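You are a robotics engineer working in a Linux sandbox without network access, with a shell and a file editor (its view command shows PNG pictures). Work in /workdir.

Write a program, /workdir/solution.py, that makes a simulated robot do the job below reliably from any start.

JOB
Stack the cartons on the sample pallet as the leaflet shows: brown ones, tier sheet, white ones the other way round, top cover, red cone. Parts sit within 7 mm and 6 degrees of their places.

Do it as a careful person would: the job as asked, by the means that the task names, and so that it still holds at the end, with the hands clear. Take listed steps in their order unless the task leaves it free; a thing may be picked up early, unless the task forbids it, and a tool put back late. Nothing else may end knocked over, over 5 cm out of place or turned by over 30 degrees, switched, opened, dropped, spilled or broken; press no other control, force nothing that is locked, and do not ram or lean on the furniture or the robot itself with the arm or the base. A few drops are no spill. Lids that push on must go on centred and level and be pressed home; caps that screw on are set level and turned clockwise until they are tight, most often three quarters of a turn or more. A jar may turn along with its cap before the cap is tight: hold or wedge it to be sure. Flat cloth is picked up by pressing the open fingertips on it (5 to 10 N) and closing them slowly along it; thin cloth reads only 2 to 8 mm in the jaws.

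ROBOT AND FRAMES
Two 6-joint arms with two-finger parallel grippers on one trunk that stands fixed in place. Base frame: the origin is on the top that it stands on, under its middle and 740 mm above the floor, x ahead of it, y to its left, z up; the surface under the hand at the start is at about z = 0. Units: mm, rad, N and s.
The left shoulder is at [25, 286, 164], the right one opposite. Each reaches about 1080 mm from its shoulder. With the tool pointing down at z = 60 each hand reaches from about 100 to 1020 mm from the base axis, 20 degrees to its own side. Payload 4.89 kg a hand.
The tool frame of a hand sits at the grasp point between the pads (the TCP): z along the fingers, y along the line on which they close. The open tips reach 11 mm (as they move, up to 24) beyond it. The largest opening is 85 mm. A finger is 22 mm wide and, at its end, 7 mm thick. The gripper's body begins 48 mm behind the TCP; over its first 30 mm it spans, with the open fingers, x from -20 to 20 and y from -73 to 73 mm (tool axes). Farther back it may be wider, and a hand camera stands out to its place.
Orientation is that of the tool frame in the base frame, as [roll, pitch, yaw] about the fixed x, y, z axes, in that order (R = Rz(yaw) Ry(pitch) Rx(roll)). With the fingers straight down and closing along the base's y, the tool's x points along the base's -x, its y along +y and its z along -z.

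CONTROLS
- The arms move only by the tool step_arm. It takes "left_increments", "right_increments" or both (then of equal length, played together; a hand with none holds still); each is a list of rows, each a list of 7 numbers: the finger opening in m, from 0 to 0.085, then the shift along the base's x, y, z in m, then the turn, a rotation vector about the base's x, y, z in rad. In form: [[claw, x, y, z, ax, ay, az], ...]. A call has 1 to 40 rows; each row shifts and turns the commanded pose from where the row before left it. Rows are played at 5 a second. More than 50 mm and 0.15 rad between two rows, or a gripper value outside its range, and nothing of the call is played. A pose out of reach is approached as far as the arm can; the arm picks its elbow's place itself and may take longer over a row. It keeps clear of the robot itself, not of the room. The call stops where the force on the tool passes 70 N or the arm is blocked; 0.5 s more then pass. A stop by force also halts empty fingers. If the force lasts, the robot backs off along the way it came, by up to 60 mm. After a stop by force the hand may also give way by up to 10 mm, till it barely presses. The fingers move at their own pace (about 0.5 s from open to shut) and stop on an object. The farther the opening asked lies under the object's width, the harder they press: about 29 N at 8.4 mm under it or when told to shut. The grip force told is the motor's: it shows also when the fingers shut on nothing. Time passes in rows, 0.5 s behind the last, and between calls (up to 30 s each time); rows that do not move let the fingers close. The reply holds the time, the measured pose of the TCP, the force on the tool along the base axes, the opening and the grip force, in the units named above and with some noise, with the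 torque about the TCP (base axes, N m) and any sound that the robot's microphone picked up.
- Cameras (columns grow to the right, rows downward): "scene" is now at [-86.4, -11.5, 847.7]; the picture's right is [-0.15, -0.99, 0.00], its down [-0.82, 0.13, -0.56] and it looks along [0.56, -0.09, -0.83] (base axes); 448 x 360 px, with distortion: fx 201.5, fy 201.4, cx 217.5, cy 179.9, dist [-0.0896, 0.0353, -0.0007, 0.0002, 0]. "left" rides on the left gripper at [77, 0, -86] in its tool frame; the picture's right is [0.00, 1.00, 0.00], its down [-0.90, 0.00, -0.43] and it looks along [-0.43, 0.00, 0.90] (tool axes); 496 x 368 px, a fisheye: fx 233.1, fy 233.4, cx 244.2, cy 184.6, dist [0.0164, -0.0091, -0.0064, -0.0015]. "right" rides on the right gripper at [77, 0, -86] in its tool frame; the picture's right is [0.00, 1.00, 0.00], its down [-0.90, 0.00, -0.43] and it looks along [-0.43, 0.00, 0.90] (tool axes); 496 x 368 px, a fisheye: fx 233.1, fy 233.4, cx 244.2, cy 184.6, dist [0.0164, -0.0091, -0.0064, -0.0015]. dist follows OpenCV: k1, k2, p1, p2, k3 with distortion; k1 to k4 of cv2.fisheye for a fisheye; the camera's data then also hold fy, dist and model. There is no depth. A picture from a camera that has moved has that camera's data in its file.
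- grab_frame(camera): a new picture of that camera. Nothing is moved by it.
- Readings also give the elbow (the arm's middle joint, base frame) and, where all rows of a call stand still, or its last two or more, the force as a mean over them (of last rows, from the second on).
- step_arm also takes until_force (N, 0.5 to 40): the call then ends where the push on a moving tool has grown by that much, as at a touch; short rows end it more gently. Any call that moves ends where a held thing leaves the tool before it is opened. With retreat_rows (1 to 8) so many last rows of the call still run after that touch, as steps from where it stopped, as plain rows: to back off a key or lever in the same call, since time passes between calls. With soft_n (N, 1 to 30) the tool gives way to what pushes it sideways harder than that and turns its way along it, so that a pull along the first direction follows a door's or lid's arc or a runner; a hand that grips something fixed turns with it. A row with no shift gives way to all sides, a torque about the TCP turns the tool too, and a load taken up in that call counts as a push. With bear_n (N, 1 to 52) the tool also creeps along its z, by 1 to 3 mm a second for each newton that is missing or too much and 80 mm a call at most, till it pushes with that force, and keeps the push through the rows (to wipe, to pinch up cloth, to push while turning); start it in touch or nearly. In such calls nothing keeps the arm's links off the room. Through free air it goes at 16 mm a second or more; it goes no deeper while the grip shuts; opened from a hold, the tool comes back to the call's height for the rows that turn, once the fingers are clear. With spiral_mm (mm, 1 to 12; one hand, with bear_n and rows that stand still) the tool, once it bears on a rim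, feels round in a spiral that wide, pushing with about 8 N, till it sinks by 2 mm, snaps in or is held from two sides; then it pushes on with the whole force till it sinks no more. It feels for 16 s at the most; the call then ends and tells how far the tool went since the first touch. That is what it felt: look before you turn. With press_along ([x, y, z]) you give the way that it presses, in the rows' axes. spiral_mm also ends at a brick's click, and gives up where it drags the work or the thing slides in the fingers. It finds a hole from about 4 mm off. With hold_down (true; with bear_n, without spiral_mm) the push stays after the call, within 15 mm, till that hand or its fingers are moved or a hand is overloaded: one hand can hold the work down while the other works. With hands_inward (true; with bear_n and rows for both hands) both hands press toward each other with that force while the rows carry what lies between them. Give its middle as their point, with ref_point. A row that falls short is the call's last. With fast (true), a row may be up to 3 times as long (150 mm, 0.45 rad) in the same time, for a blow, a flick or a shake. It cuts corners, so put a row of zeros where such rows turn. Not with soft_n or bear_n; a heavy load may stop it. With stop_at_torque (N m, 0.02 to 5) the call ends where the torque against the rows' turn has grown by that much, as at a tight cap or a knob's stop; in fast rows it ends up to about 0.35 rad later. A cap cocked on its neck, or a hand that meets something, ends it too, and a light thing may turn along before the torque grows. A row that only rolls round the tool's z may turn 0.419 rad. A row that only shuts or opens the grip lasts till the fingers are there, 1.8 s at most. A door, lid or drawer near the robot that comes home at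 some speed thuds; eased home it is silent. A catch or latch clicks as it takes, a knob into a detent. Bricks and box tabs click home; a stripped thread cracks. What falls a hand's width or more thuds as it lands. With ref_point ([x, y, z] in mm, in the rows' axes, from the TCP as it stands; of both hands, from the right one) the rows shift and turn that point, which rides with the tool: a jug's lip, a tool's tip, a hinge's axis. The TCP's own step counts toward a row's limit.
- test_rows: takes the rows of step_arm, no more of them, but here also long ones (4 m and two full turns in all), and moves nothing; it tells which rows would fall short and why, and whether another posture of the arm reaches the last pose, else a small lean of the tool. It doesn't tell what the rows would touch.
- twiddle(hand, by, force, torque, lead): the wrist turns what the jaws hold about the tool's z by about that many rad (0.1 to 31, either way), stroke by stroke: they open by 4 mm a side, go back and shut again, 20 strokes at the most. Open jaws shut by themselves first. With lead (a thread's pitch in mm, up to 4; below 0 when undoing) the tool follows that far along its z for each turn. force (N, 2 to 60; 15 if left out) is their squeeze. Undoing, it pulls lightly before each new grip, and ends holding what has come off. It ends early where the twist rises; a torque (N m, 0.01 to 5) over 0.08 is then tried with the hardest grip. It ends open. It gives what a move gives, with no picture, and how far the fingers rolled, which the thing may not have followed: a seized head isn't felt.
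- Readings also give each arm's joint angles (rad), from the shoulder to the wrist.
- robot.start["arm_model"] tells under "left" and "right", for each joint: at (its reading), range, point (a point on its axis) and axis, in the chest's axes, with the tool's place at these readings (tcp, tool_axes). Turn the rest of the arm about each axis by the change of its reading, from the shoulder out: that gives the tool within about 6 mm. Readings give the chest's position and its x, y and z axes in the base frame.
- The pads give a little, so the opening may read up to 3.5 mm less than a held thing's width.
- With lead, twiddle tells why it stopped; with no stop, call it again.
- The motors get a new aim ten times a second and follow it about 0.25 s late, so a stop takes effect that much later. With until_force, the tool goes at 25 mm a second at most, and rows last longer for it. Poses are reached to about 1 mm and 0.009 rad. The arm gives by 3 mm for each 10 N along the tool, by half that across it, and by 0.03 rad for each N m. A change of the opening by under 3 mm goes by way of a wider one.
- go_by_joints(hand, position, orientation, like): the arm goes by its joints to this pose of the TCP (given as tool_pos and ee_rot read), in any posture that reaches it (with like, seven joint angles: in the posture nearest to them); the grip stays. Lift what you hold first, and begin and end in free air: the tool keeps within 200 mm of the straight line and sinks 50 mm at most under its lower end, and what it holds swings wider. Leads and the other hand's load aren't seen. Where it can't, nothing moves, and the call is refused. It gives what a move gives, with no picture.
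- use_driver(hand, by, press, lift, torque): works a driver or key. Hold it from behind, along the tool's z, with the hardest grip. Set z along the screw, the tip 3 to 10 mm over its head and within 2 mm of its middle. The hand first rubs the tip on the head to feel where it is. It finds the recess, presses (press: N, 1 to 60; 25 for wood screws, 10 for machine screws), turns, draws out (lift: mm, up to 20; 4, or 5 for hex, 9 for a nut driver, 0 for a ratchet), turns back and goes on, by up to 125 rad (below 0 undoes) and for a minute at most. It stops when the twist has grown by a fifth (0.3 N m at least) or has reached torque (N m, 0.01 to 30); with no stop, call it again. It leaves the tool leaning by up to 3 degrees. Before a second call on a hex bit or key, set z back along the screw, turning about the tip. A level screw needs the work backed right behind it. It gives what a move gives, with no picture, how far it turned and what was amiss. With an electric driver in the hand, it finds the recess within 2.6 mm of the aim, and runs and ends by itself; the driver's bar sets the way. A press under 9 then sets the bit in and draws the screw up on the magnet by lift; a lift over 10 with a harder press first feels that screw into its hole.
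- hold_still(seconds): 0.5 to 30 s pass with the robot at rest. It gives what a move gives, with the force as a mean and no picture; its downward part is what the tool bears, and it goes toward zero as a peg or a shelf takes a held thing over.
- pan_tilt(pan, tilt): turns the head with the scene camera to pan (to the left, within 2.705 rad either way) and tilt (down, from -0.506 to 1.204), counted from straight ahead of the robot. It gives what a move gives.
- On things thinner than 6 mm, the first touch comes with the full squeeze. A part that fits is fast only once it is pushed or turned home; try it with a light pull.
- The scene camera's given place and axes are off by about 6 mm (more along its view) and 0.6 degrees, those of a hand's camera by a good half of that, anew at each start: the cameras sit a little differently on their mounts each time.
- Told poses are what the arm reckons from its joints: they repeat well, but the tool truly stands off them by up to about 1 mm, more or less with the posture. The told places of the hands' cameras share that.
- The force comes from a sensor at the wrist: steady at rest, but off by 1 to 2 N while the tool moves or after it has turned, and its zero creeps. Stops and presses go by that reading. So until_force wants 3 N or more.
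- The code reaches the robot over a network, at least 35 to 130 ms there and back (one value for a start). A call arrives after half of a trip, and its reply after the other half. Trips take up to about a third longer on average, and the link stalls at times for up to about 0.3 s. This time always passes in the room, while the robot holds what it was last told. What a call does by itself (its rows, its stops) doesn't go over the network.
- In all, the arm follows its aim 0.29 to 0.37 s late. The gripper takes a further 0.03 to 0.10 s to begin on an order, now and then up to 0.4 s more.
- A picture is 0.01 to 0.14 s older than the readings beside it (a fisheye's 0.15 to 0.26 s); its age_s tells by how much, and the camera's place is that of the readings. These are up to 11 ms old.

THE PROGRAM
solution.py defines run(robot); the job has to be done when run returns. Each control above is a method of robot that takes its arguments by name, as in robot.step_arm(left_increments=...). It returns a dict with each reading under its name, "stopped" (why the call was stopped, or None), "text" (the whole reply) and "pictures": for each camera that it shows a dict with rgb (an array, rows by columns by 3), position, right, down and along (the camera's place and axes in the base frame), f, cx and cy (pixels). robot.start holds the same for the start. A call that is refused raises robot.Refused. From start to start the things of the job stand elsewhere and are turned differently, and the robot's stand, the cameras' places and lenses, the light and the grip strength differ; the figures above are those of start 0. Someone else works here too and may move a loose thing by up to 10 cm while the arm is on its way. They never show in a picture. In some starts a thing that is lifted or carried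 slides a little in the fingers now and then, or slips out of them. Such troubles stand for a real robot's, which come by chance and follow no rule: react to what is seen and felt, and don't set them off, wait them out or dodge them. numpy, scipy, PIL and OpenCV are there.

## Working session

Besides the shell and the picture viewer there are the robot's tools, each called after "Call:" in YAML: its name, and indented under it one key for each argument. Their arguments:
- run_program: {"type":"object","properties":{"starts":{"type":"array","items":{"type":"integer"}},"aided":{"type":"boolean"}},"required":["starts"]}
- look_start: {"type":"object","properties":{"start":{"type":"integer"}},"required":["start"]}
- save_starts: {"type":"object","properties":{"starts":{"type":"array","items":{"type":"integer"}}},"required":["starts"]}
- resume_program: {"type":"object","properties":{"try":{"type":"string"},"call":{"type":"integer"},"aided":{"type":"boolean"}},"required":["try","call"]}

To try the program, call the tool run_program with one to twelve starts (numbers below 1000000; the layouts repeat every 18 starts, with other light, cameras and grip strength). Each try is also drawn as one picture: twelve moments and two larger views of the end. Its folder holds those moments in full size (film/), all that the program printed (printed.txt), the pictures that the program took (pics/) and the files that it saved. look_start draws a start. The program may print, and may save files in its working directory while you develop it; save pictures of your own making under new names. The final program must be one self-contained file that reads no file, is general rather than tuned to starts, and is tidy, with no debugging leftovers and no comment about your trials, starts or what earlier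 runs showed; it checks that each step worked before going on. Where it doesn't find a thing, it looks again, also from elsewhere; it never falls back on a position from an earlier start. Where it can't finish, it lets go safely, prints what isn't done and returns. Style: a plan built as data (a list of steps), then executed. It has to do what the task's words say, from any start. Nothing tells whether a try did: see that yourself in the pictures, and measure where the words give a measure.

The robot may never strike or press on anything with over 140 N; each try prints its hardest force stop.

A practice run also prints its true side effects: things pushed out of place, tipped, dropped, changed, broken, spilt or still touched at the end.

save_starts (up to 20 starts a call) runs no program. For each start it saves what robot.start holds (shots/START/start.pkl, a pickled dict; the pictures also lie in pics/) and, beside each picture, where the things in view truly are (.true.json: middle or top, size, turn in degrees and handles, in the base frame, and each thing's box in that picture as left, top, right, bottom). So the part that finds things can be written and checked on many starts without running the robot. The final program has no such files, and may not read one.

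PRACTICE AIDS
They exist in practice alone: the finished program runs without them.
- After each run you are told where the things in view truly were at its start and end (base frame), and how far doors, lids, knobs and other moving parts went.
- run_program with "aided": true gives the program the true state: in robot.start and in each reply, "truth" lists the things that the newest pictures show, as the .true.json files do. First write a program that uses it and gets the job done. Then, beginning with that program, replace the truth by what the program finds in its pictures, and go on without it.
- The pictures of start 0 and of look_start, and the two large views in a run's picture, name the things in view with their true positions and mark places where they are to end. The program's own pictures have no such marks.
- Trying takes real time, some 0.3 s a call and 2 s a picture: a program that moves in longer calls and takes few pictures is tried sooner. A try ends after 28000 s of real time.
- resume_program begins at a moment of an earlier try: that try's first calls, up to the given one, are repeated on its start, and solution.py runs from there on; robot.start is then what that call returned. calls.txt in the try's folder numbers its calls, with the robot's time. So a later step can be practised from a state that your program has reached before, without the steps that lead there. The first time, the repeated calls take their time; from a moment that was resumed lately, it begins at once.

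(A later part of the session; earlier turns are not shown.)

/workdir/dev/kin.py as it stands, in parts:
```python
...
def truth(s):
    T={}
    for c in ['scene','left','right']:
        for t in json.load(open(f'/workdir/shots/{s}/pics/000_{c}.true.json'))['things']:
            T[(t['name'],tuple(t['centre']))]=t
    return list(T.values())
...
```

View /workdir/dev/t.png

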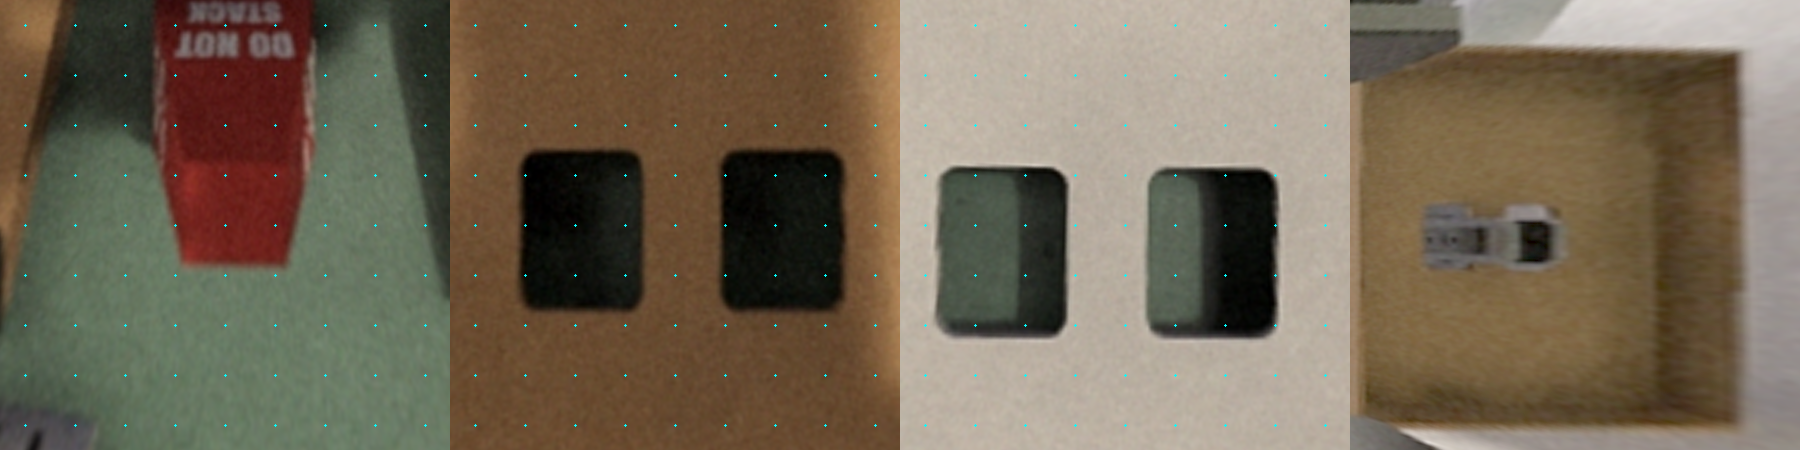

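```bash
cd /workdir; cat > dev/aided.py <<'E'
import pickle, time
import cv2
import numpy as np
from scipy import ndimage
from scipy.spatial.transform import Rotation

SIZE = {"brown": (110, 50, 55), "white": (110, 50, 55), "sheet": (166, 166, 4), "cover": (176, 176, 23),
        "cone": (54, 54, 70), "pallet": (176, 176, 36), "leaflet": (193, 420, 265)}
NAMES = {'pourer carton':'brown','seal carton':'white','small tier sheet':'sheet','top cover':'cover','warning cone':'cone','sample pallet':'pallet','leaflet':'leaflet'}
GAP = 4.0
LEAFLET_PROFILE = np.array([[-96, 0], [96, 0], [-52, 265], [-56, 265.0]])

def frame(x=0.0, y=0.0, z=0.0, yaw=0.0, roll=0.0, pitch=0.0):
    pose = np.eye(4)
    pose[:3, :3] = Rotation.from_euler("ZXY", [yaw, roll, pitch]).as_matrix()
    pose[:3, 3] = x, y, z
    return pose
FLIP = np.diag([-1.0, 1.0, -1.0, 1.0])
def yaw_of(pose): return np.arctan2(-pose[0, 1], pose[1, 1])
def wrap(a, period=2*np.pi): return (a + period/2) % period - period/2
def raised(pose, z):
    pose = pose.copy(); pose[2, 3] = z; return pose
def spin(w): return cv2.Rodrigues(np.asarray(w, float))[0]
def rotvec(R): return Rotation.from_matrix(R).as_rotvec()
inv = np.linalg.inv

class Arm:
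    def __init__(self, robot, side):
        self.robot, self.side = robot, side
        m = robot.start["arm_model"][side]; chest = np.array(robot.start["chest position"])
        self.zero = np.array(m["at"]); self.limits = np.array(m["range"])
        self.points = np.array(m["point"]) + chest; self.axes = np.array(m["axis"])
        self.tool = np.eye(4); self.tool[:3, :3] = np.array(m["tool_axes"]).T; self.tool[:3, 3] = np.array(m["tcp"]) + chest
        self.tool = self.tool @ FLIP
        self.claw = 85.0
        self.read(robot.start)
    def read(self, r):
        s = self.side
        self.pose = np.eye(4); self.pose[:3, :3] = Rotation.from_euler("xyz", r[s+"_ee_rot"]).as_matrix(); self.pose[:3, 3] = r[s+"_tool_pos"]
        self.pose = self.pose @ FLIP
        self.joints = np.array(r[s+"_joint angles"]); self.opening = r[s+"_opening"]; self.r = r
    def forward(self, q):
        T = np.eye(4); P = []; A = []
        for p, a, d in zip(self.points, self.axes, q - self.zero):
            P.append(T[:3, :3] @ p + T[:3, 3]); A.append(T[:3, :3] @ a)
            S = np.eye(4); S[:3, :3] = spin(a*d); S[:3, 3] = p - S[:3, :3] @ p
            T = T @ S
        return T @ self.tool, np.array(P), np.array(A)
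    def solve(self, pose, q):
        q = q.copy()
        for _ in range(30):
            T, P, A = self.forward(q)
            e = np.r_[(pose[:3, 3]-T[:3, 3])/300, rotvec(pose[:3, :3] @ T[:3, :3].T)]
            if np.linalg.norm(e) < 4e-3:
                ok = np.all((q >= self.limits[:, 0]) & (q <= self.limits[:, 1])) and q[3] > 0.25
                return q if ok else None
            J = np.vstack([np.cross(A, T[:3, 3]-P).T/300, A.T])
            d = J.T @ np.linalg.solve(J @ J.T + 1e-3*np.eye(6), e)
            q += d*min(1, 0.4/np.abs(d).max())
        return None
    def bearing(self, pose):
        d = pose[:2, 3] - self.points[0, :2]
        return np.arctan2(d[1], d[0]) + np.sign(self.points[0, 1])*np.arcsin(min(1, 134/np.hypot(*d)))
    def coordinates(self, pose):
        yaw, roll, pitch = Rotation.from_matrix(pose[:3, :3]).as_euler("ZXY")
        b = self.bearing(pose)
        return np.r_[pose[:3, 3], b + wrap(yaw-b), roll, pitch]
    def line(self, poses, pace=40):
        out = [poses[0]]
        for a, b in zip(poses, poses[1:]):
            a, b = self.coordinates(a), self.coordinates(b)
            n = int(np.ceil(max(np.linalg.norm((b-a)[:3])/pace, np.abs((b-a)[3:]).sum()/0.14, 1)))
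            out += [frame(*(a+(b-a)*k/n)) for k in range(1, n+1)]
        return out
    def postures(self, poses):
        q = self.joints; out = []
        for p in self.line([self.pose]+list(poses)):
            q = self.solve(p, q)
            if q is None: return None
            out.append(q)
        return out
    def spheres(self, qs):
        S = []
        for q in qs:
            _, P, A = self.forward(q)
            el = P[3] + A[1]*((P[1]-P[3]) @ A[1])
            S += [[*(P[0]+t*(P[1]-P[0])), 60] for t in (0, 0.4, 0.8, 1.15)]
            S += [[*(P[1]+t*(el-P[1])), 50] for t in np.linspace(0.08, 1, 14)]
            S += [[*(P[3]+t*(P[4]-P[3])), 55] for t in np.linspace(0, 1, 6)]
        return np.array(S)
    def go(self, *poses, claw=None, pace=40, settle=0, **kw):
        if claw is not None: self.claw = claw
        L = self.line([self.pose, *poses], pace); L += [L[-1]]*settle
        rows = [[self.claw/1000, *((b[:3, 3]-a[:3, 3])/1000), *rotvec(b[:3, :3] @ a[:3, :3].T)] for a, b in zip(L, L[1:])]
        for i in range(0, len(rows), 40):
            r = self.robot.step_arm(**{self.side+"_increments": np.array(rows[i:i+40]).tolist()}, **kw)
            self.read(r)
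            extra = [l for l in r['text'].split('\n') if not l.startswith(('left_','right_','chest','head','clock','right joints','left joints'))]
            if extra: print('   ', r['clock'], self.side, 'at', self.pose[:3,3].round(1), 'goal', L[-1][:3,3].round(1), 'op', self.opening, [e[:110] for e in extra])
            if r["stopped"]: return False
        return True

def clearance(S, L):
    L = np.atleast_2d(L)[:, None]
    dx, dy = S[:, 0]-L[..., 0], S[:, 1]-L[..., 1]; c, s = np.cos(L[..., 2]), np.sin(L[..., 2])
    u, w, z = dx*c+dy*s, np.maximum(np.abs(dy*c-dx*s)-210, 0), S[:, 2]
    best, inside = np.inf, True
    for a, b in zip(LEAFLET_PROFILE, np.roll(LEAFLET_PROFILE, -1, 0)):
        e = b-a; pu, pz = u-a[0], z-a[1]
        t = np.clip((pu*e[0]+pz*e[1])/(e @ e), 0, 1)
        best = np.minimum(best, np.hypot(pu-t*e[0], pz-t*e[1])); inside = inside & (pz*e[0] > pu*e[1])
    return (np.hypot(np.where(inside, 0, best), w)-S[:, 3]).min(1)

def planar(p): return np.array([p[0,3], p[1,3], yaw_of(p)])
class Thing:
    def __init__(s, kind, pose): s.kind, s.pose, s.done = kind, pose, False

class Cell:
    def __init__(s, robot):
        s.robot = robot; s.arms = {h: Arm(robot, h) for h in ("left", "right")}
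        s.left, s.right = s.arms["left"], s.arms["right"]
        s.rest = {"left": frame(380, 400, 330), "right": frame(230, -262, 520, -0.5, 0, -0.2)}
        s.pics = []; s.things = []; s.active = None
        s.note(robot.start['truth'])
    def note(s, truth):
        for t in truth:
            if t['name'] not in NAMES: continue
            k = NAMES[t['name']]; p = frame(*t['centre'], np.radians(t['yaw'] - (90 if k in ('leaflet','sheet','cover','pallet') else 0)))
            same = [x for x in s.things if x.kind == k]
            near = [x for x in same if np.linalg.norm(x.pose[:3,3]-p[:3,3]) < 20]
            if near: near[0].pose = p
            elif len(same) < (4 if k in ('brown','white') else 1): s.things.append(Thing(k, p))
            else:
                seen = [np.array(u['centre']) for u in truth if u['name'] == t['name']]
                lost = [x for x in same if min(np.linalg.norm(x.pose[:3,3]-c) for c in seen) >= 20]
                x = s.active if s.active in lost else min(lost, key=lambda x: np.linalg.norm(x.pose[:3,3]-p[:3,3]))
                if x is not s.active or not s.holding: print('  MOVED', k, planar(x.pose).round(2), '->', t)
                x.pose = p
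    def look(s, arm, tag, *poses, **kw):
        ok = arm.go(*poses, settle=2, **kw)
        r = s.robot.grab_frame(camera=arm.side); arm.read(r); p = r['pictures'][arm.side]
        p.update(truth=r['truth'], cam=arm.side, tag=tag, hand=arm.pose.copy(), opening=arm.opening, clock=r['clock'])
        s.pics.append(p); s.note(r['truth']); return ok
    def one(s, kind): return [t for t in s.things if t.kind == kind][0]
    def retire(s, arm):
        if np.linalg.norm(arm.pose[:3,3]-s.rest[arm.side][:3,3]) > 10:
            z = max(arm.pose[2,3], 330)
            via = [frame(400, -240, 400)] if arm is s.right else []
            arm.go(raised(arm.pose, min(z, arm.pose[2,3]+60)), *via, s.rest[arm.side])
    def calibrate(s, arm):
        pal = s.one('pallet').pose; b = arm.bearing(pal)
        for turn, ahead, z in ((0, 0, 260), (-1.6, 40, 170), (1.6, 40, 170)):
            s.look(arm, 'calib', frame(*pal[:2,3], z, b+turn) @ frame(ahead))
    def handle(s, leaf, back=0):
        return frame(leaf[0], leaf[1], 0, leaf[2]) @ frame(-54, 60, 264, -np.pi/2, np.radians(30)) @ frame(0, 0, -8, 0, 0, -0.45) @ frame(0, 0, back)
    def slide(s, spheres=None, later=None):
        leaf = s.one('leaflet'); now = planar(leaf.pose); pal = s.one('pallet').pose
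        xs, ys, yaws = now[0]+np.arange(-15, 16)*10, now[1]+np.arange(-40, 41)*10, now[2]+np.radians(np.arange(-36, 37, 3))
        G = np.stack(np.meshgrid(xs, ys, yaws, indexing='ij'), -1)
        free = np.ones((400, 750), np.uint8)
        obs = [(t.pose, np.array(SIZE[t.kind])/2+(10 if t.kind == 'pallet' else 0)) for t in s.things if t is not leaf] + [(frame(), (55, 55)), (frame(72, pal[1,3]+420), (82, 62)), (frame(465, pal[1,3]-235), (75, 60)), (frame(120, pal[1,3]-500), (160,120))]
        for p, h in obs:
            c = np.array([(p @ [i*h[0], j*h[1], 0, 1])[:2] for i, j in ((1,1),(1,-1),(-1,-1),(-1,1))])
            cv2.fillPoly(free, [np.round((c[:, ::-1]+[900, 60])/2).astype(np.int32)], 0)
        room = cv2.distanceTransform(free, cv2.DIST_L2, 5)*2
        rim = np.array([(x, y) for x in np.linspace(-96, 96, 14) for y in np.linspace(-210, 210, 29) if abs(x) == 96 or abs(y) == 210])
        F = G.reshape(-1, 3); c, sn = np.cos(F[:, 2:]), np.sin(F[:, 2:])
        gap = ndimage.map_coordinates(room, [(F[:, :1]+c*rim[:, 0]-sn*rim[:, 1]+60)/2, (F[:, 1:2]+sn*rim[:, 0]+c*rim[:, 1]+900)/2], order=0)
        gap = np.minimum(gap, clearance(s.right.spheres([s.right.joints]), F)).reshape(G.shape[:3])
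        start = (15, 40, 12); ok = gap >= min(8, gap[start])
        steps = np.full(ok.shape, 999); steps[start] = 0
        for k in range(1, 60): steps[ndimage.maximum_filter(steps < 999, 3) & ok & (steps == 999)] = k
        cells = np.argwhere(steps < 999); C = G[tuple(cells.T)]
        off = np.linalg.norm((C-s.home)*[1, 1, 200], axis=1)
        if spheres is None: score = -off
        else:
            def cl(S):
                S = S[(S[:,2] < 360)]; S = S[np.unique(np.round(S/8), axis=0, return_index=True)[1]]
                return np.concatenate([clearance(S, c) for c in np.array_split(C, 20)])
            c0 = cl(spheres); g = gap[tuple(cells.T)]
            score = 10*np.minimum(c0, 20) + sum(np.clip(cl(S), -10, 25) for S in later) + 2*np.minimum(g, 20) - 0.05*off
        cell = cells[score.argmax()]
        if spheres is not None: print('  park', now.round(2), '->', G[tuple(cell)].round(2), 'clear', c0[score.argmax()].round(), 'gap', g[score.argmax()], [clearance(S, G[tuple(cell)]).round()[0] for S in later])
        way = []
        while steps[tuple(cell)]:
            way.insert(0, G[tuple(cell)])
            near = cells[(np.abs(cells-cell).max(1) == 1) & (steps[tuple(cells.T)] < steps[tuple(cell)])]
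            cell = near[np.argmax(np.minimum(gap[tuple(near.T)], 25) - np.linalg.norm(near-start, axis=1))]
        if not way: return
        arm = s.left
        s.retire(s.right)
        front = frame(380, 100, 360, -1.2)
        s.look(arm, 'leafgrasp', raised(arm.pose, max(arm.pose[2,3], 260)), front, s.handle(now, 90), claw=60)
        arm.go(s.handle(now), pace=20); arm.go(claw=0, settle=2); print('  leaflet grip', arm.opening)
        arm.go(*[frame(z=3) @ s.handle(w) for w in way], s.handle(way[-1]))
        arm.go(claw=60, settle=2)
        s.active = leaf; s.holding = True
        s.look(arm, 'leafafter', s.handle(way[-1], 90))
        s.look(arm, 'leaf', front, frame(400, -50, 370, -1.5, -0.35), claw=85)
        s.holding = False
        print('  leaflet at', planar(leaf.pose).round(2))
    def route(s, arm, t, slot):
        best = []
        period = np.pi/2 if t.kind == 'cone' else np.pi
        top = SIZE[t.kind][2]/2
        gz = {'brown': top-9, 'white': top-9, 'sheet': top+7, 'cover': top+7, 'cone': top-3}[t.kind]
        def face(p):
            b = arm.bearing(p); return frame(*p[:3, 3], b+wrap(yaw_of(p)-b, period))
        src, dst = face(t.pose), face(slot)
        e = 12*np.sign(dst[:2, 0] @ slot[:2, 0]) if t.kind in ('brown', 'white') else 0
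        pick, place = src @ frame(e, 0, gz), dst @ frame(e, 0, gz)
        zc = max(s.top, 70) + 20 + top + gz
        return pick, place, [raised(pick, 160), pick, raised(pick, 85+top+gz), raised(place, zc), place]
    def sweep(s, arm, t, slot):
        pick, place, way = s.route(arm, t, slot)
        keep = arm.pose, arm.joints
        arm.pose = frame(450, 300*np.sign(arm.points[0,1]), 300); arm.joints = arm.solve(arm.pose, arm.zero)
        qs = arm.postures(way)
        arm.pose, arm.joints = keep
        return None if qs is None else arm.spheres(qs)
    def stack(s, kind, slot):
        leaf = s.one('leaflet')
        def owner(t):
            for arm in ((s.left, s.right) if t.pose[1,3] > -150 else (s.right, s.left)):
                S = s.sweep(arm, t, slot)
                if S is not None: return arm, S
        opts = [(t, *owner(t)) for t in s.things if not t.done and t.kind not in ('leaflet', 'pallet')]
        mine = [o for o in opts if o[0].kind == kind]
        t, arm, S = max(mine, key=lambda o: (clearance(o[2], planar(leaf.pose))[0] > 8, o[1] is s.last, -np.linalg.norm(o[0].pose[:2,3]-slot[:2,3])))
        cl = clearance(S, planar(leaf.pose))[0]
        print(arm.r['clock'], 'STEP', kind, planar(t.pose).round(2), arm.side, 'clear', cl.round())
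        if cl < 8:
            s.retire(s.right)
            s.slide(np.vstack([o[2] for o in opts if o[1] is arm]), [o[2] for o in opts if o[1] is not arm])
        s.retire(s.right if arm is s.left else s.left)
        if arm is s.right and arm.pose[0,3] < 300: arm.go(frame(420, -250, 380))
        s.last = arm
        if arm is s.right and not s.rcal:
            s.rcal = True; s.calibrate(arm)
        s.active = t; s.holding = False
        for attempt in range(3):
            zsafe = s.top + 50
            for k in range(3):
                pick, place, way = s.route(arm, t, slot); was = t.pose.copy()
                s.look(arm, 'hover '+kind, *([raised(pick, max(160, zsafe))] if k == 0 else []), raised(pick, 160), claw=85)
                if np.abs(was-t.pose).max() < 5: break
            pick, place, way = s.route(arm, t, slot)
            op = {'brown': 64, 'white': 64, 'sheet': 28, 'cover': 28, 'cone': 60}[kind]
            was = t.pose.copy()
            s.look(arm, 'near '+kind, frame(z=45) @ pick, claw=op)
            if np.abs(was-t.pose).max() > 5: arm.go(raised(pick,160)); continue
            arm.go(pick, until_force=8); arm.go(claw=0, settle=2); f0 = arm.r[arm.side+'_contact_force']
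            s.holding = True
            ok = s.look(arm, 'lift '+kind, way[2], pace=25)
            h = inv(arm.pose) @ t.pose
            print('  grip', arm.opening, arm.r[arm.side+'_gripper_force'], 'dF', round(arm.r[arm.side+'_contact_force'][2]-f0[2], 1), 'held', h[:3,3].round(1))
            d = way[3][:2,3]-way[2][:2,3]; n = np.linalg.norm(d); k = max(0, 1-230/n)
            a, b = arm.coordinates(way[2]), arm.coordinates(way[3])
            ok = ok and s.look(arm, 'over '+kind, raised(frame(*(a+(b-a)*k)), max(a[2], b[2])), way[3], pace=30)
            if not ok:
                print('  LOST', arm.r['text'][-300:])
                s.holding = False
                s.look(arm, 'lost '+kind, raised(arm.pose, arm.pose[2,3]+80), claw=85)
                print('  now', [u for u in s.pics[-1]['truth'] if NAMES.get(u['name']) == kind])
                continue
            h2 = inv(arm.pose) @ t.pose
            tr = min(s.pics[-1]['truth'], key=lambda u: np.linalg.norm(u['centre']-t.pose[:3,3]))
            print('  over: op', arm.opening, 'held', h2[:3,3].round(1), 'tilt', tr['tilt'])
            place = frame(*slot[:3,3], yaw_of(place)) @ frame(*-h2[:3,3]) if np.linalg.norm(h2[:3,3]) < 80 else place
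            arm.go(raised(place, arm.pose[2,3]-8))
            arm.go(frame(z=-3) @ place, until_force=5)
            arm.go(claw=op-2, settle=2)
            s.look(arm, 'after '+kind, frame(z=50) @ place, frame(*s.one('pallet').pose[:2,3], place[2,3]+110, yaw_of(place)))
            print('  placed err', (t.pose[:3,3]-slot[:3,3]).round(1), np.degrees(wrap(yaw_of(t.pose)-yaw_of(slot), np.pi/2)).round(1))
            t.done = True; s.top = slot[2,3]+SIZE[kind][2]/2; s.holding = False
            return

def run(robot):
    s = Cell(robot); s.holding = False; s.top = 36; s.last = s.left; s.rcal = False
    try:
        s.look(s.right, 'rest', raised(s.right.pose, 400), s.rest['right'])
        s.look(s.left, 'survey', frame(510, 320, 360))
        s.look(s.left, 'survey', frame(510, 50, 360))
        s.look(s.left, 'leaf', frame(400, -50, 370, -1.5, -0.35))
        s.look(s.left, 'floor', frame(220, 130, 360, -1.5))
        s.home = planar(s.one('leaflet').pose)
        s.left.go(frame(400, 50, 360, -1.2))
        pal = s.one('pallet').pose; print('calib clearance', clearance(s.left.spheres(s.left.postures([frame(pal[0,3]+20, pal[1,3]-20, 170)])), s.home))
        s.calibrate(s.left)
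        deck = frame(*pal[:2, 3], 36, yaw_of(pal)); a, b = 25+GAP/2, 55+GAP/2
        plan = [('brown', deck @ frame(yaw=k*np.pi/2) @ frame(-a, -b, 27.5)) for k in range(4)] + [('sheet', deck @ frame(z=57))]
        plan += [('white', deck @ frame(yaw=k*np.pi/2) @ frame(-a, b, 86.5)) for k in range(4)] + [('cover', deck @ frame(z=114+3-11.5)), ('cone', deck @ frame(z=117+35))]
        for kind, slot in plan: s.stack(kind, slot)
        if np.linalg.norm((planar(s.one('leaflet').pose)-s.home)*[1,1,200]) > 10: s.retire(s.right); s.slide()
        s.retire(s.left); s.retire(s.right)
    finally:
        pickle.dump(s.pics, open('pics.pkl', 'wb'))
E
cp dev/aided.py solution.py; python3 - <<'E'
import sys; sys.path.insert(0,'/workdir/dev')
from aided import *
class R: start=pickle.load(open('/workdir/shots/0/start.pkl','rb'))
c=Cell.handle(None,[191,-144,0]); print((c@FLIP).round(2))
print((frame(400,-50,370,-1.5,-0.35)@FLIP).round(2)); print((frame(230, -262, 520, -0.5, 0, -0.2)@FLIP).round(2))
a=Arm(R,'left'); print(a.bearing(a.pose)); 
for L in ([252,-318,0.07],[175,-81,0.1],[190,0,0.26],[160,0,0]): print(a.postures([frame(380,100,360,-1.2),Cell.handle(None,L,90),Cell.handle(None,L)])[-1].round(2))
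a=Arm(R,'right'); print(a.bearing(a.pose), a.postures([frame(230, -262, 520, -0.5, 0, -0.2)])[-1])
E
```

```text
[[ 2.2000e-01  8.7000e-01  4.5000e-01  1.4100e+02]
 [ 9.0000e-01  0.0000e+00 -4.3000e-01 -8.4000e+01]
 [-3.8000e-01  5.0000e-01 -7.8000e-01  2.5707e+02]
 [ 0.0000e+00  0.0000e+00  0.0000e+00  1.0000e+00]]
[[-7.0e-02  9.4e-01 -3.4e-01  4.0e+02]
 [ 1.0e+00  7.0e-02 -2.0e-02 -5.0e+01]
 [-0.0e+00 -3.4e-01 -9.4e-01  3.7e+02]
 [ 0.0e+00  0.0e+00  0.0e+00  1.0e+00]]
[[-8.60e-01  4.80e-01  1.70e-01  2.30e+02]
 [ 4.70e-01  8.80e-01 -1.00e-01 -2.62e+02]
 [-2.00e-01  0.00e+00 -9.80e-01  5.20e+02]
 [ 0.00e+00  0.00e+00  0.00e+00  1.00e+00]]
-0.2552504064897613
[ 1.3   0.32  0.    1.72  2.62  1.93 -0.43]
[ 1.35 -0.24  0.    2.3   2.62  1.98 -0.36]
[ 1.34 -0.41  0.    2.39  2.48  2.05 -0.22]
[ 1.26 -0.56  0.    2.48  2.54  1.87 -0.53]
-0.24936447026407987 [ 0.30653485 -0.60212688  0.          1.5492835   1.08654797  1.71468391
  0.79637571]
```

Call:
run_program:
  starts: [0,13]
  aided: true

```text
start 0: the program crashed; ended at 4 s after 2 calls; force stops 0; side effects: none; picture: runs/008_start0/film.png
truly, at the start (base frame, mm): pourer carton middle [681.0, -215.0, 28.0], turned -113.0 degrees; pourer carton middle [643.0, -36.0, 28.0], turned 169.0 degrees; pourer carton middle [632.0, -372.0, 28.0], turned -149.0 degrees; pourer carton middle [657.0, 75.0, 28.0], turned -177.0 degrees; seal carton middle [624.0, 147.0, 28.0], turned -1.0 degrees; seal carton middle [645.0, -499.0, 28.0], turned 44.0 degrees; seal carton middle [597.0, 301.0, 28.0], turned -150.0 degrees; seal carton middle [648.0, -663.0, 28.0], turned -131.0 degrees; small tier sheet middle [465.0, -435.0, 20.0], turned 90.0 degrees; top cover middle [392.0, 40.0, 12.0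], turned 171.0 degrees; warning cone middle [350.0, 225.0, 35.0], turned -56.0 degrees; sample pallet middle [520.0, -200.0, 18.0], turned 90.0 degrees; leaflet middle [252.0, -318.0, 133.0], turned 94.0 degrees
truly, at the end (base frame, mm): pourer carton middle [681.0, -215.0, 28.0], turned -113.0 degrees; pourer carton middle [643.0, -36.0, 28.0], turned 169.0 degrees; pourer carton middle [632.0, -372.0, 28.0], turned -149.0 degrees; pourer carton middle [657.0, 75.0, 28.0], turned -177.0 degrees; seal carton middle [624.0, 147.0, 28.0], turned -1.0 degrees; seal carton middle [645.0, -499.0, 28.0], turned 44.0 degrees; seal carton middle [597.0, 301.0, 28.0], turned -150.0 degrees; seal carton middle [648.0, -663.0, 28.0], turned -131.0 degrees; small tier sheet middle [465.0, -435.0, 20.0], turned 90.0 degrees; top cover middle [392.0, 40.0, 12.0], turned 171.0 degrees; warning cone middle [350.0, 225.0, 35.0], turned -56.0 degrees; leaflet middle [252.0, -318.0, 133.0], turned 94.0 degrees
Traceback (most recent call last):
  File "solution.py", line 281, in run
    s.look(s.right, 'rest', raised(s.right.pose, 400), s.rest['right'])
    ~~~~~~^^^^^^^^^^^^^^^^^^^^^^^^^^^^^^^^^^^^^^^^^^^^^^^^^^^^^^^^^^^^^
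  File "solution.py", line 141, in look
    r = s.robot.grab_frame(camera=arm.side); arm.read(r); p = r['pictures'][arm.side]
                                             ~~~~~~~~^^^
  File "solution.py", line 39, in read
    self.pose = np.eye(4); self.pose[:3, :3] = Rotation.from_euler("xyz", r[s+"_ee_rot"]).as_matrix(); self.pose[:3, 3] = r[s+"_tool_pos"]
                                                                          ~^^^^^^^^^^^^^
KeyError: 'right_ee_rot'

start 13: the program crashed; ended at 3 s after 2 calls; force stops 0; side effects: none; picture: runs/008_start13/film.png
truly, at the start (base frame, mm): pourer carton middle [691.0, -267.0, 28.0], turned -97.0 degrees; pourer carton middle [687.0, -74.0, 28.0], turned 81.0 degrees; pourer carton middle [454.0, -552.0, 28.0], turned 37.0 degrees; pourer carton middle [653.0, 100.0, 28.0], turned -104.0 degrees; seal carton middle [571.0, 403.0, 28.0], turned -15.0 degrees; seal carton middle [645.0, -467.0, 28.0], turned -169.0 degrees; seal carton middle [649.0, 268.0, 28.0], turned 157.0 degrees; seal carton middle [631.0, -606.0, 28.0], turned -25.0 degrees; small tier sheet middle [465.0, -385.0, 20.0], turned 90.0 degrees; top cover middle [462.0, 77.0, 12.0], turned 25.0 degrees; warning cone middle [370.0, 331.0, 35.0], turned -95.0 degrees; sample pallet middle [520.0, -150.0, 18.0], turned 90.0 degrees; leaflet middle [193.0, -82.0, 133.0], turned 84.0 degrees
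truly, at the end (base frame, mm): pourer carton middle [691.0, -267.0, 28.0], turned -97.0 degrees; pourer carton middle [687.0, -74.0, 28.0], turned 81.0 degrees; pourer carton middle [454.0, -552.0, 28.0], turned 37.0 degrees; pourer carton middle [653.0, 100.0, 28.0], turned -104.0 degrees; seal carton middle [571.0, 403.0, 28.0], turned -15.0 degrees; seal carton middle [645.0, -467.0, 28.0], turned -169.0 degrees; seal carton middle [649.0, 268.0, 28.0], turned 157.0 degrees; seal carton middle [631.0, -606.0, 28.0], turned -25.0 degrees; small tier sheet middle [465.0, -385.0, 20.0], turned 90.0 degrees; top cover middle [462.0, 77.0, 12.0], turned 25.0 degrees; warning cone middle [370.0, 331.0, 35.0], turned -95.0 degrees
Traceback (most recent call last):
  File "solution.py", line 281, in run
    s.look(s.right, 'rest', raised(s.right.pose, 400), s.rest['right'])
    ~~~~~~^^^^^^^^^^^^^^^^^^^^^^^^^^^^^^^^^^^^^^^^^^^^^^^^^^^^^^^^^^^^^
  File "solution.py", line 141, in look
    r = s.robot.grab_frame(camera=arm.side); arm.read(r); p = r['pictures'][arm.side]
                                             ~~~~~~~~^^^
  File "solution.py", line 39, in read
    self.pose = np.eye(4); self.pose[:3, :3] = Rotation.from_euler("xyz", r[s+"_ee_rot"]).as_matrix(); self.pose[:3, 3] = r[s+"_tool_pos"]
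                                                                          ~^^^^^^^^^^^^^
KeyError: 'right_ee_rot'
```

```bash
cd /workdir; sed -i "s/; arm.read(r); p = r/; p = r/; s/opening=arm.opening, clock=r\['clock'\]/opening=arm.opening, clock=arm.r['clock']/" dev/aided.py; cp dev/aided.py solution.py; python3 -c "
import pickle;print(pickle.load(open('runs/007_start2/pics.pkl','rb'))[0]['st'])"
```

```text
{'stopped': None, 'taken': ''}
```

Call:
run_program:
  starts: [0]
  aided: true

```text
start 0: the program crashed; ended at 139 s after 91 calls; force stops 0; side effects: none; picture: runs/009_start0/film.png
truly, at the start (base frame, mm): pourer carton middle [681.0, -215.0, 28.0], turned -113.0 degrees; pourer carton middle [643.0, -36.0, 28.0], turned 169.0 degrees; pourer carton middle [632.0, -372.0, 28.0], turned -149.0 degrees; pourer carton middle [657.0, 75.0, 28.0], turned -177.0 degrees; seal carton middle [624.0, 147.0, 28.0], turned -1.0 degrees; seal carton middle [645.0, -499.0, 28.0], turned 44.0 degrees; seal carton middle [597.0, 301.0, 28.0], turned -150.0 degrees; seal carton middle [648.0, -663.0, 28.0], turned -131.0 degrees; small tier sheet middle [465.0, -435.0, 20.0], turned 90.0 degrees; top cover middle [392.0, 40.0, 12.0], turned 171.0 degrees; warning cone middle [350.0, 225.0, 35.0], turned -56.0 degrees; sample pallet middle [520.0, -200.0, 18.0], turned 90.0 degrees; leaflet middle [252.0, -318.0, 133.0], turned 94.0 degrees
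truly, at the end (base frame, mm): pourer carton middle [546.0, -143.0, 64.0], turned -180.0 degrees; pourer carton middle [493.0, -257.0, 64.0], turned 179.0 degrees; pourer carton middle [463.0, -172.0, 64.0], turned -90.0 degrees; pourer carton middle [577.0, -227.0, 64.0], turned 90.0 degrees; seal carton middle [624.0, 147.0, 28.0], turned -1.0 degrees; seal carton middle [645.0, -499.0, 28.0], turned 44.0 degrees; seal carton middle [597.0, 301.0, 28.0], turned -150.0 degrees; seal carton middle [648.0, -663.0, 28.0], turned -131.0 degrees; small tier sheet middle [465.0, -435.0, 20.0], turned 90.0 degrees; top cover middle [392.0, 40.0, 12.0], turned 171.0 degrees; warning cone middle [350.0, 225.0, 35.0], turned -56.0 degrees; leaflet middle [252.0, -318.0, 133.0], turned 94.0 degrees
57.1   82.5] goal [ 504.9 -256.9   80. ] op 49.3 ['stopped in row 2 (left hand): the force on the tool changed by as much as was asked; the commanded pose now li']
  placed err [0.  0.  0.5] -1.0
48.6 STEP brown [657.    75.    -3.09] left clear 219.0
  grip 49.3 28.3 dF -0.6 held [ 12.   -0.3 -18.7]
  over: op 49.3 held [ 11.5   0.4 -18.5] tilt 0
    66.9 left at [ 576.9 -215.5   82.8] goal [ 576.6 -215.5   79. ] op 49.3 ['stopped in row 2 (left hand): the force on the tool changed by as much as was asked; the commanded pose now li']
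  placed err [0.  0.  0.5] 0.0
3.6 STEP brown [ 681.   -215.     -1.97] right clear 23.0
  MOVED brown [ 681.   -215.     -1.97] -> {'name': 'pourer carton', 'centre': [661.0, -149.0, 28.0], 'size': [110.0, 50.0, 55.0], 'yaw': -113.0, 'tilt': 0, 'foot_top_z': [0.0, 55.0]}
  grip 48.6 28.9 dF -0.9 held [ 11.1   0.6 -18.9]
  over: op 48.6 held [ 11.    0.7 -19.5] tilt 0
    109.8 right at [ 535.4 -143.9   83.2] goal [ 536.  -143.7   80. ] op 48.6 ['stopped in row 2 (right hand): the force on the tool changed by as much as was asked; the commanded pose now l']
  placed err [-1.   0.   0.5] 0.0
113.1 STEP brown [ 632.  -372.    -2.6] right clear 16.0
  grip 48.6 28.6 dF -1.4 held [ 12.    1.  -18.4]
  over: op 48.6 held [ 12.   -0.1 -19.2] tilt 1
    130.5 right at [ 463.2 -184.7   82.3] goal [ 462.9 -185.    79.7] op 48.6 ['stopped in row 2 (right hand): the force on the tool changed by as much as was asked; the commanded pose now l']
  placed err [0.  1.  0.5] 0.0
133.8 STEP sheet [ 465. -435.   -0.] right clear -1.0
Traceback (most recent call last):
  File "solution.py", line 293, in run
    for kind, slot in plan: s.stack(kind, slot)
                            ~~~~~~~^^^^^^^^^^^^
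  File "solution.py", line 234, in stack
    s.slide(np.vstack([o[2] for o in opts if o[1] is arm]), [o[2] for o in opts if o[1] is not arm])
    ~~~~~~~^^^^^^^^^^^^^^^^^^^^^^^^^^^^^^^^^^^^^^^^^^^^^^^^^^^^^^^^^^^^^^^^^^^^^^^^^^^^^^^^^^^^^^^^^
  File "solution.py", line 169, in slide
    gap = np.minimum(gap, clearance(s.right.spheres([s.right.joints]), F)).reshape(G.shape[:3])
          ~~~~~~~~~~^^^^^^^^^^^^^^^^^^^^^^^^^^^^^^^^^^^^^^^^^^^^^^^^^^^^^^
ValueError: operands could not be broadcast together with shapes (62775,82) (62775,)
```

```bash
cd /workdir; sed -i "s/+900)\/2\], order=0)/+900)\/2], order=0).min(1)/" dev/aided.py; cat >> dev/aided.py <<'E'

import builtins
def print(*a):
    with open('log.txt','a') as f: builtins.print(*a, file=f)
E
cp dev/aided.py solution.py
cat > dev/fake.py <<'E'
import sys; sys.path.insert(0,'/workdir/dev')
import aided, pickle, numpy as np, builtins
from aided import *
from kin import truth
aided.print=builtins.print
class Fake:
    def __init__(s,n):
        s.start=pickle.load(open(f'/workdir/shots/{n}/start.pkl','rb')); s.start['truth']=truth(n); s.st=dict(s.start); s.arms={h:Arm(s,h) for h in('left','right')}
    def step_arm(s,**k):
        for h,a in s.arms.items():
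            for r in k.get(h+'_increments',[]):
                assert np.linalg.norm(r[1:4])<=0.05 and np.linalg.norm(r[4:])<=0.15
                a.pose[:3,3]+=np.array(r[1:4])*1000; a.pose[:3,:3]=spin(r[4:])@a.pose[:3,:3]
                q=a.solve(a.pose,a.joints)
                if q is None: builtins.print('UNREACH',h,a.coordinates(a.pose).round(2))
                else: a.joints=q
            s.st.update({h+'_tool_pos':a.pose[:3,3].copy(),h+'_ee_rot':Rotation.from_matrix((a.pose@FLIP)[:3,:3]).as_euler('xyz'),h+'_joint angles':a.joints,'text':'clock'})
        return dict(s.st)
    def grab_frame(s,camera): return {'pictures':{camera:{}},'truth':[]}
import os; os.chdir('/tmp')
for n in sys.argv[1:]: run(Fake(int(n)))
E
time python3 dev/fake.py 0 2>&1 | grep -v "grip\|over:\|placed" | cut -c1-200 | head -30
```

```text
calib clearance [249.66569716]
0.0 STEP brown [643.   -36.     2.95] left clear 216.0
Traceback (most recent call last):
  File "/workdir/dev/fake.py", line 21, in <module>
    for n in sys.argv[1:]: run(Fake(int(n)))
                           ~~~^^^^^^^^^^^^^^
  File "/workdir/dev/aided.py", line 293, in run
    for kind, slot in plan: s.stack(kind, slot)
                            ~~~~~~~^^^^^^^^^^^^
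  File "/workdir/dev/aided.py", line 267, in stack
    tr = min(s.pics[-1]['truth'], key=lambda u: np.linalg.norm(u['centre']-t.pose[:3,3]))
ValueError: min() iterable argument is empty
real	0m0.673s
user	0m0.711s
sys	0m0.062s
```

```bash
cd /workdir; sed -i "s/'truth':\[\]}/'truth':s.start['truth'][:1]}/" dev/fake.py; time python3 dev/fake.py 0 3 11 4 2>&1 | grep -v "grip\|over:\|placed" | cut -c1-150 | awk '!s[$0]++' | grep -v "STEP.*clear [0-9][0-9]" | head -40
```

```text
calib clearance [249.66569716]
0.0 STEP sheet [ 465. -435.   -0.] right clear -1.0
  park [ 2.52e+02 -3.18e+02  7.00e-02] -> [ 2.92e+02 -2.58e+02 -1.40e-01] clear -15.0 gap 8.0 [np.float64(184.0), np.float64(184.0), np.float64(179.0)
  leaflet at [ 2.52e+02 -3.18e+02  7.00e-02]
0.0 STEP white [ 645.   -499.      0.77] right clear -12.0
  park [ 2.52e+02 -3.18e+02  7.00e-02] -> [ 2.82e+02 -2.68e+02 -3.00e-02] clear -17.0 gap 8.0 [np.float64(170.0), np.float64(168.0)]
0.0 STEP white [ 648.   -663.     -2.29] right clear -40.0
  park [ 2.52e+02 -3.18e+02  7.00e-02] -> [ 2.82e+02 -2.68e+02 -3.00e-02] clear -17.0 gap 8.0 [np.float64(225.0), np.float64(227.0)]
calib clearance [214.38365671]
0.0 STEP brown [ 637.   -376.      2.62] right clear 9.0
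0.0 STEP white [ 664.   -500.     -2.93] right clear -22.0
  park [ 2.43e+02 -2.33e+02 -2.00e-02] -> [ 2.83e+02 -2.43e+02 -7.00e-02] clear -12.0 gap 8.0 [np.float64(201.0), np.float64(204.0)]
  leaflet at [ 2.43e+02 -2.33e+02 -2.00e-02]
0.0 STEP white [ 6.02e+02 -6.47e+02  4.90e-01] right clear -45.0
  park [ 2.43e+02 -2.33e+02 -2.00e-02] -> [ 2.83e+02 -2.43e+02 -7.00e-02] clear -12.0 gap 8.0 [np.float64(237.0), np.float64(240.0)]
calib clearance [69.18905172]
0.0 STEP brown [ 657.   -205.     -1.76] right clear -9.0
  park [ 1.81e+02 -9.60e+01  1.00e-01] -> [241.   -96.     0.42] clear 20.0 gap 8.0 [np.float64(75.0), np.float64(75.0), np.float64(69.0), np.float64(
  leaflet at [ 1.81e+02 -9.60e+01  1.00e-01]
0.0 STEP brown [ 4.34e+02 -5.93e+02  5.00e-02] right clear -60.0
  park [ 1.81e+02 -9.60e+01  1.00e-01] -> [241.   -96.     0.42] clear 16.0 gap 8.0 [np.float64(116.0), np.float64(116.0), np.float64(113.0), np.float
0.0 STEP brown [ 554.   -690.      2.69] right clear -60.0
  park [ 1.81e+02 -9.60e+01  1.00e-01] -> [241.   -96.     0.42] clear 19.0 gap 8.0 [np.float64(123.0), np.float64(123.0), np.float64(127.0), np.float
0.0 STEP sheet [ 465. -435.   -0.] right clear -51.0
  park [ 1.81e+02 -9.60e+01  1.00e-01] -> [231.   -76.     0.42] clear 24.0 gap 10.0 [np.float64(83.0), np.float64(83.0), np.float64(87.0), np.float64
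0.0 STEP white [ 608.   -474.      1.47] right clear -43.0
  park [ 1.81e+02 -9.60e+01  1.00e-01] -> [231.   -76.     0.42] clear 28.0 gap 10.0 [np.float64(54.0), np.float64(53.0)]
0.0 STEP white [ 671.   -711.      1.82] right clear -60.0
  park [ 1.81e+02 -9.60e+01  1.00e-01] -> [231.   -76.     0.42] clear 28.0 gap 10.0 [np.float64(86.0), np.float64(87.0)]
calib clearance [49.44333713]
0.0 STEP brown [ 687.   -218.      1.29] right clear -3.0
  park [ 1.91e+02 -3.50e+01  9.00e-02] -> [221.  -15.    0.3] clear 20.0 gap 23.17519760131836 [np.float64(40.0), np.float64(38.0), np.float64(40.0), 
  leaflet at [ 1.91e+02 -3.50e+01  9.00e-02]
0.0 STEP brown [ 666.   -409.     -2.58] right clear -14.0
  park [ 1.91e+02 -3.50e+01  9.00e-02] -> [221.  -15.    0.3] clear 20.0 gap 23.17519760131836 [np.float64(40.0), np.float64(40.0), np.float64(40.0), 
0.0 STEP sheet [ 465. -385.   -0.] right clear -18.0
0.0 STEP white [ 627.  -544.     1.1] right clear -32.0
  park [ 1.91e+02 -3.50e+01  9.00e-02] -> [221.  -15.    0.3] clear 20.0 gap 23.17519760131836 [np.float64(25.0), np.float64(27.0)]
0.0 STEP white [ 4.99e+02 -6.20e+02 -3.00e-02] right clear -32.0
  park [ 1.91e+02 -3.50e+01  9.00e-02] -> [221.  -15.    0.3] clear 20.0 gap 23.17519760131836 [np.float64(40.0), np.float64(40.0)]
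real	0m13.475s
user	0m12.806s
sys	0m0.873s
```

```bash
cd /workdir; python3 - <<'E'
src=open('dev/aided.py').read()
a=src.index("    def handle(s"); b=src.index("    def route(s")
src=src[:a]+'''    def handle(s, leaf, back=0):
        return frame(leaf[0], leaf[1], 0, leaf[2]) @ frame(-54, 40, 264, -np.pi/2, np.radians(30)) @ frame(0, 0, -8, 0, 0, -0.45) @ frame(0, 0, back)
    def aside(s):
        arm = s.left; now = s.home
        s.retire(s.right)
        s.look(arm, 'leafgrasp', raised(arm.pose, max(arm.pose[2,3], 260)), frame(380, 100, 360, -1.2), s.handle(now, 90), claw=60)
        arm.go(s.handle(now), pace=20); arm.go(claw=0, settle=2); print('  leaflet grip', arm.opening)
        arm.go(frame(z=45) @ s.handle(now), frame(z=45) @ s.handle([200, 30, 0]), pace=20)
        s.up = True
    def back(s):
        arm = s.left; now = s.home
        s.retire(s.right)
        s.look(arm, 'leafheld', frame(z=45) @ s.handle(now), pace=20); print('  leaflet grip', arm.opening, [u for u in s.pics[-1]['truth'] if u['name']=='leaflet'])
        arm.go(frame(z=-2) @ s.handle(now), until_force=6)
        arm.go(claw=60, settle=2)
        s.look(arm, 'leaf', s.handle(now, 90), frame(380, 100, 360, -1.2), frame(400, -50, 370, -1.5, -0.35))
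        s.up = False
'''+src[b:]
a=src.index("        if cl < 8:"); b=src.index("        if arm is s.right and arm.pose")
src=src[:a]+'''        if arm is s.left and s.up: s.back()
        if arm is s.right and not s.up: s.aside()
        if arm is s.left: s.retire(s.right)
'''+src[b:]
src=src.replace("key=lambda o: (clearance(o[2], planar(leaf.pose))[0] > 8, o[1] is s.last,","key=lambda o: (o[1] is s.last,").replace("cl = clearance(S, planar(leaf.pose))[0]","cl = clearance(S, s.home if arm is s.left else [200,30,0])[0]")
src=src.replace("s.rcal = True; s.calibrate(arm)","s.rcal = True; s.look(arm,'survey',frame(510,-560,360)); s.look(arm,'survey',frame(510,-300,360)); s.calibrate(arm)")
src=src.replace("if np.linalg.norm((planar(s.one('leaflet').pose)-s.home)*[1,1,200]) > 10: s.retire(s.right); s.slide()","if s.up: s.back()").replace("s.rcal = False","s.rcal = False; s.up = False")
src=src.replace("if x is not s.active or not s.holding: print","if (x is not s.active or not s.holding): print")
open('dev/aided.py','w').write(src)
E
cp dev/aided.py solution.py; python3 dev/fake.py 0 1 2 3 4 5 6 7 10 11 12 13 14 15 16 17 2>&1 | grep -v "grip\|over:\|placed\|calib" | cut -c1-150 | awk '!s[$0]++' | grep -v "STEP.*clear [2-9][0-9]" | grep -v "clear 1[0-9][0-9]" | head -30
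```

```text
0.0 STEP brown [681.   -49.     2.02] left clear 18.0
```

Call:
run_program:
  starts: [0,13,11,3]
  aided: true

```text
start 0: the program ran to its end; ended at 329 s after 216 calls; force stops 0; side effects: none; picture: runs/010_start0/film.png
truly, at the start (base frame, mm): pourer carton middle [681.0, -215.0, 28.0], turned -113.0 degrees; pourer carton middle [643.0, -36.0, 28.0], turned 169.0 degrees; pourer carton middle [632.0, -372.0, 28.0], turned -149.0 degrees; pourer carton middle [657.0, 75.0, 28.0], turned -177.0 degrees; seal carton middle [624.0, 147.0, 28.0], turned -1.0 degrees; seal carton middle [645.0, -499.0, 28.0], turned 44.0 degrees; seal carton middle [597.0, 301.0, 28.0], turned -150.0 degrees; seal carton middle [648.0, -663.0, 28.0], turned -131.0 degrees; small tier sheet middle [465.0, -435.0, 20.0], turned 90.0 degrees; top cover middle [392.0, 40.0, 12.0], turned 171.0 degrees; warning cone middle [350.0, 225.0, 35.0], turned -56.0 degrees; sample pallet middle [520.0, -200.0, 18.0], turned 90.0 degrees; leaflet middle [252.0, -318.0, 133.0], turned 94.0 degrees
truly, at the end (base frame, mm): pourer carton middle [493.0, -256.0, 64.0], turned -180.0 degrees; pourer carton middle [463.0, -173.0, 64.0], turned -90.0 degrees; seal carton middle [548.0, -257.0, 123.0], turned -1.0 degrees; seal carton middle [493.0, -143.0, 123.0], turned 0.0 degrees; seal carton middle [463.0, -226.0, 123.0], turned -90.0 degrees; small tier sheet middle [520.0, -200.0, 93.0], turned 90.0 degrees; top cover middle [520.0, -201.0, 142.0], turned -90.0 degrees; warning cone middle [520.0, -199.0, 188.0], turned 0.0 degrees; leaflet middle [255.0, -317.0, 133.0], turned 95.0 degrees

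start 13: the program ran to its end; ended at 349 s after 206 calls; force stops 0; side effects: none; picture: runs/010_start13/film.png
truly, at the start (base frame, mm): pourer carton middle [691.0, -267.0, 28.0], turned -97.0 degrees; pourer carton middle [687.0, -74.0, 28.0], turned 81.0 degrees; pourer carton middle [454.0, -552.0, 28.0], turned 37.0 degrees; pourer carton middle [653.0, 100.0, 28.0], turned -104.0 degrees; seal carton middle [571.0, 403.0, 28.0], turned -15.0 degrees; seal carton middle [645.0, -467.0, 28.0], turned -169.0 degrees; seal carton middle [649.0, 268.0, 28.0], turned 157.0 degrees; seal carton middle [631.0, -606.0, 28.0], turned -25.0 degrees; small tier sheet middle [465.0, -385.0, 20.0], turned 90.0 degrees; top cover middle [462.0, 77.0, 12.0], turned 25.0 degrees; warning cone middle [370.0, 331.0, 35.0], turned -95.0 degrees; sample pallet middle [520.0, -150.0, 18.0], turned 90.0 degrees; leaflet middle [193.0, -82.0, 133.0], turned 84.0 degrees
truly, at the end (base frame, mm): pourer carton middle [493.0, -207.0, 64.0], turned -180.0 degrees; pourer carton middle [463.0, -123.0, 64.0], turned 90.0 degrees; seal carton middle [494.0, -92.0, 123.0], turned 180.0 degrees; seal carton middle [546.0, -207.0, 123.0], turned 180.0 degrees; seal carton middle [463.0, -177.0, 123.0], turned 90.0 degrees; small tier sheet middle [520.0, -150.0, 93.0], turned 90.0 degrees; top cover middle [521.0, -150.0, 142.0], turned 90.0 degrees; warning cone middle [520.0, -151.0, 188.0], turned -90.0 degrees

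start 11: the program ran to its end; ended at 365 s after 221 calls; force stops 0; side effects: none; picture: runs/010_start11/film.png
truly, at the start (base frame, mm): pourer carton middle [554.0, -690.0, 28.0], turned 154.0 degrees; pourer carton middle [657.0, -205.0, 28.0], turned -101.0 degrees; pourer carton middle [434.0, -593.0, 28.0], turned 3.0 degrees; pourer carton middle [665.0, 8.0, 28.0], turned 116.0 degrees; seal carton middle [556.0, 180.0, 28.0], turned 179.0 degrees; seal carton middle [608.0, -474.0, 28.0], turned 84.0 degrees; seal carton middle [641.0, 353.0, 28.0], turned -175.0 degrees; seal carton middle [671.0, -711.0, 28.0], turned 104.0 degrees; small tier sheet middle [465.0, -435.0, 20.0], turned 90.0 degrees; top cover middle [438.0, 20.0, 12.0], turned 162.0 degrees; warning cone middle [389.0, 184.0, 35.0], turned 88.0 degrees; sample pallet middle [520.0, -200.0, 18.0], turned 90.0 degrees; leaflet middle [181.0, -96.0, 133.0], turned 96.0 degrees
truly, at the end (base frame, mm): pourer carton middle [464.0, -173.0, 64.0], turned -90.0 degrees; pourer carton middle [493.0, -257.0, 64.0], turned -180.0 degrees; seal carton middle [547.0, -257.0, 123.0], turned -180.0 degrees; seal carton middle [493.0, -142.0, 123.0], turned 180.0 degrees; seal carton middle [463.0, -226.0, 123.0], turned -90.0 degrees; small tier sheet middle [520.0, -199.0, 93.0], turned 90.0 degrees; top cover middle [520.0, -200.0, 142.0], turned -90.0 degrees; warning cone middle [520.0, -200.0, 188.0], turned 90.0 degrees

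start 3: the program ran to its end; ended at 389 s after 235 calls; force stops 0; side effects: none; picture: runs/010_start3/film.png
truly, at the start (base frame, mm): pourer carton middle [685.0, -240.0, 28.0], turned -48.0 degrees; pourer carton middle [643.0, 29.0, 28.0], turned -13.0 degrees; pourer carton middle [637.0, -376.0, 28.0], turned 150.0 degrees; pourer carton middle [606.0, 127.0, 28.0], turned 8.0 degrees; seal carton middle [631.0, 344.0, 28.0], turned 175.0 degrees; seal carton middle [664.0, -500.0, 28.0], turned -168.0 degrees; seal carton middle [652.0, 241.0, 28.0], turned -175.0 degrees; seal carton middle [602.0, -647.0, 28.0], turned 28.0 degrees; small tier sheet middle [465.0, -385.0, 20.0], turned 90.0 degrees; top cover middle [357.0, 115.0, 12.0], turned 180.0 degrees; warning cone middle [423.0, 290.0, 35.0], turned -151.0 degrees; sample pallet middle [520.0, -150.0, 18.0], turned 90.0 degrees; leaflet middle [243.0, -233.0, 133.0], turned 89.0 degrees
truly, at the end (base frame, mm): pourer carton middle [493.0, -207.0, 64.0], turned 0.0 degrees; pourer carton middle [463.0, -123.0, 64.0], turned -90.0 degrees; seal carton middle [493.0, -93.0, 123.0], turned 180.0 degrees; seal carton middle [547.0, -207.0, 123.0], turned -180.0 degrees; seal carton middle [463.0, -178.0, 123.0], turned 90.0 degrees; small tier sheet middle [520.0, -150.0, 93.0], turned 90.0 degrees; top cover middle [520.0, -150.0, 142.0], turned -90.0 degrees; warning cone middle [520.0, -150.0, 188.0], turned -180.0 degrees; leaflet middle [244.0, -234.0, 133.0], turned 90.0 degrees
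```

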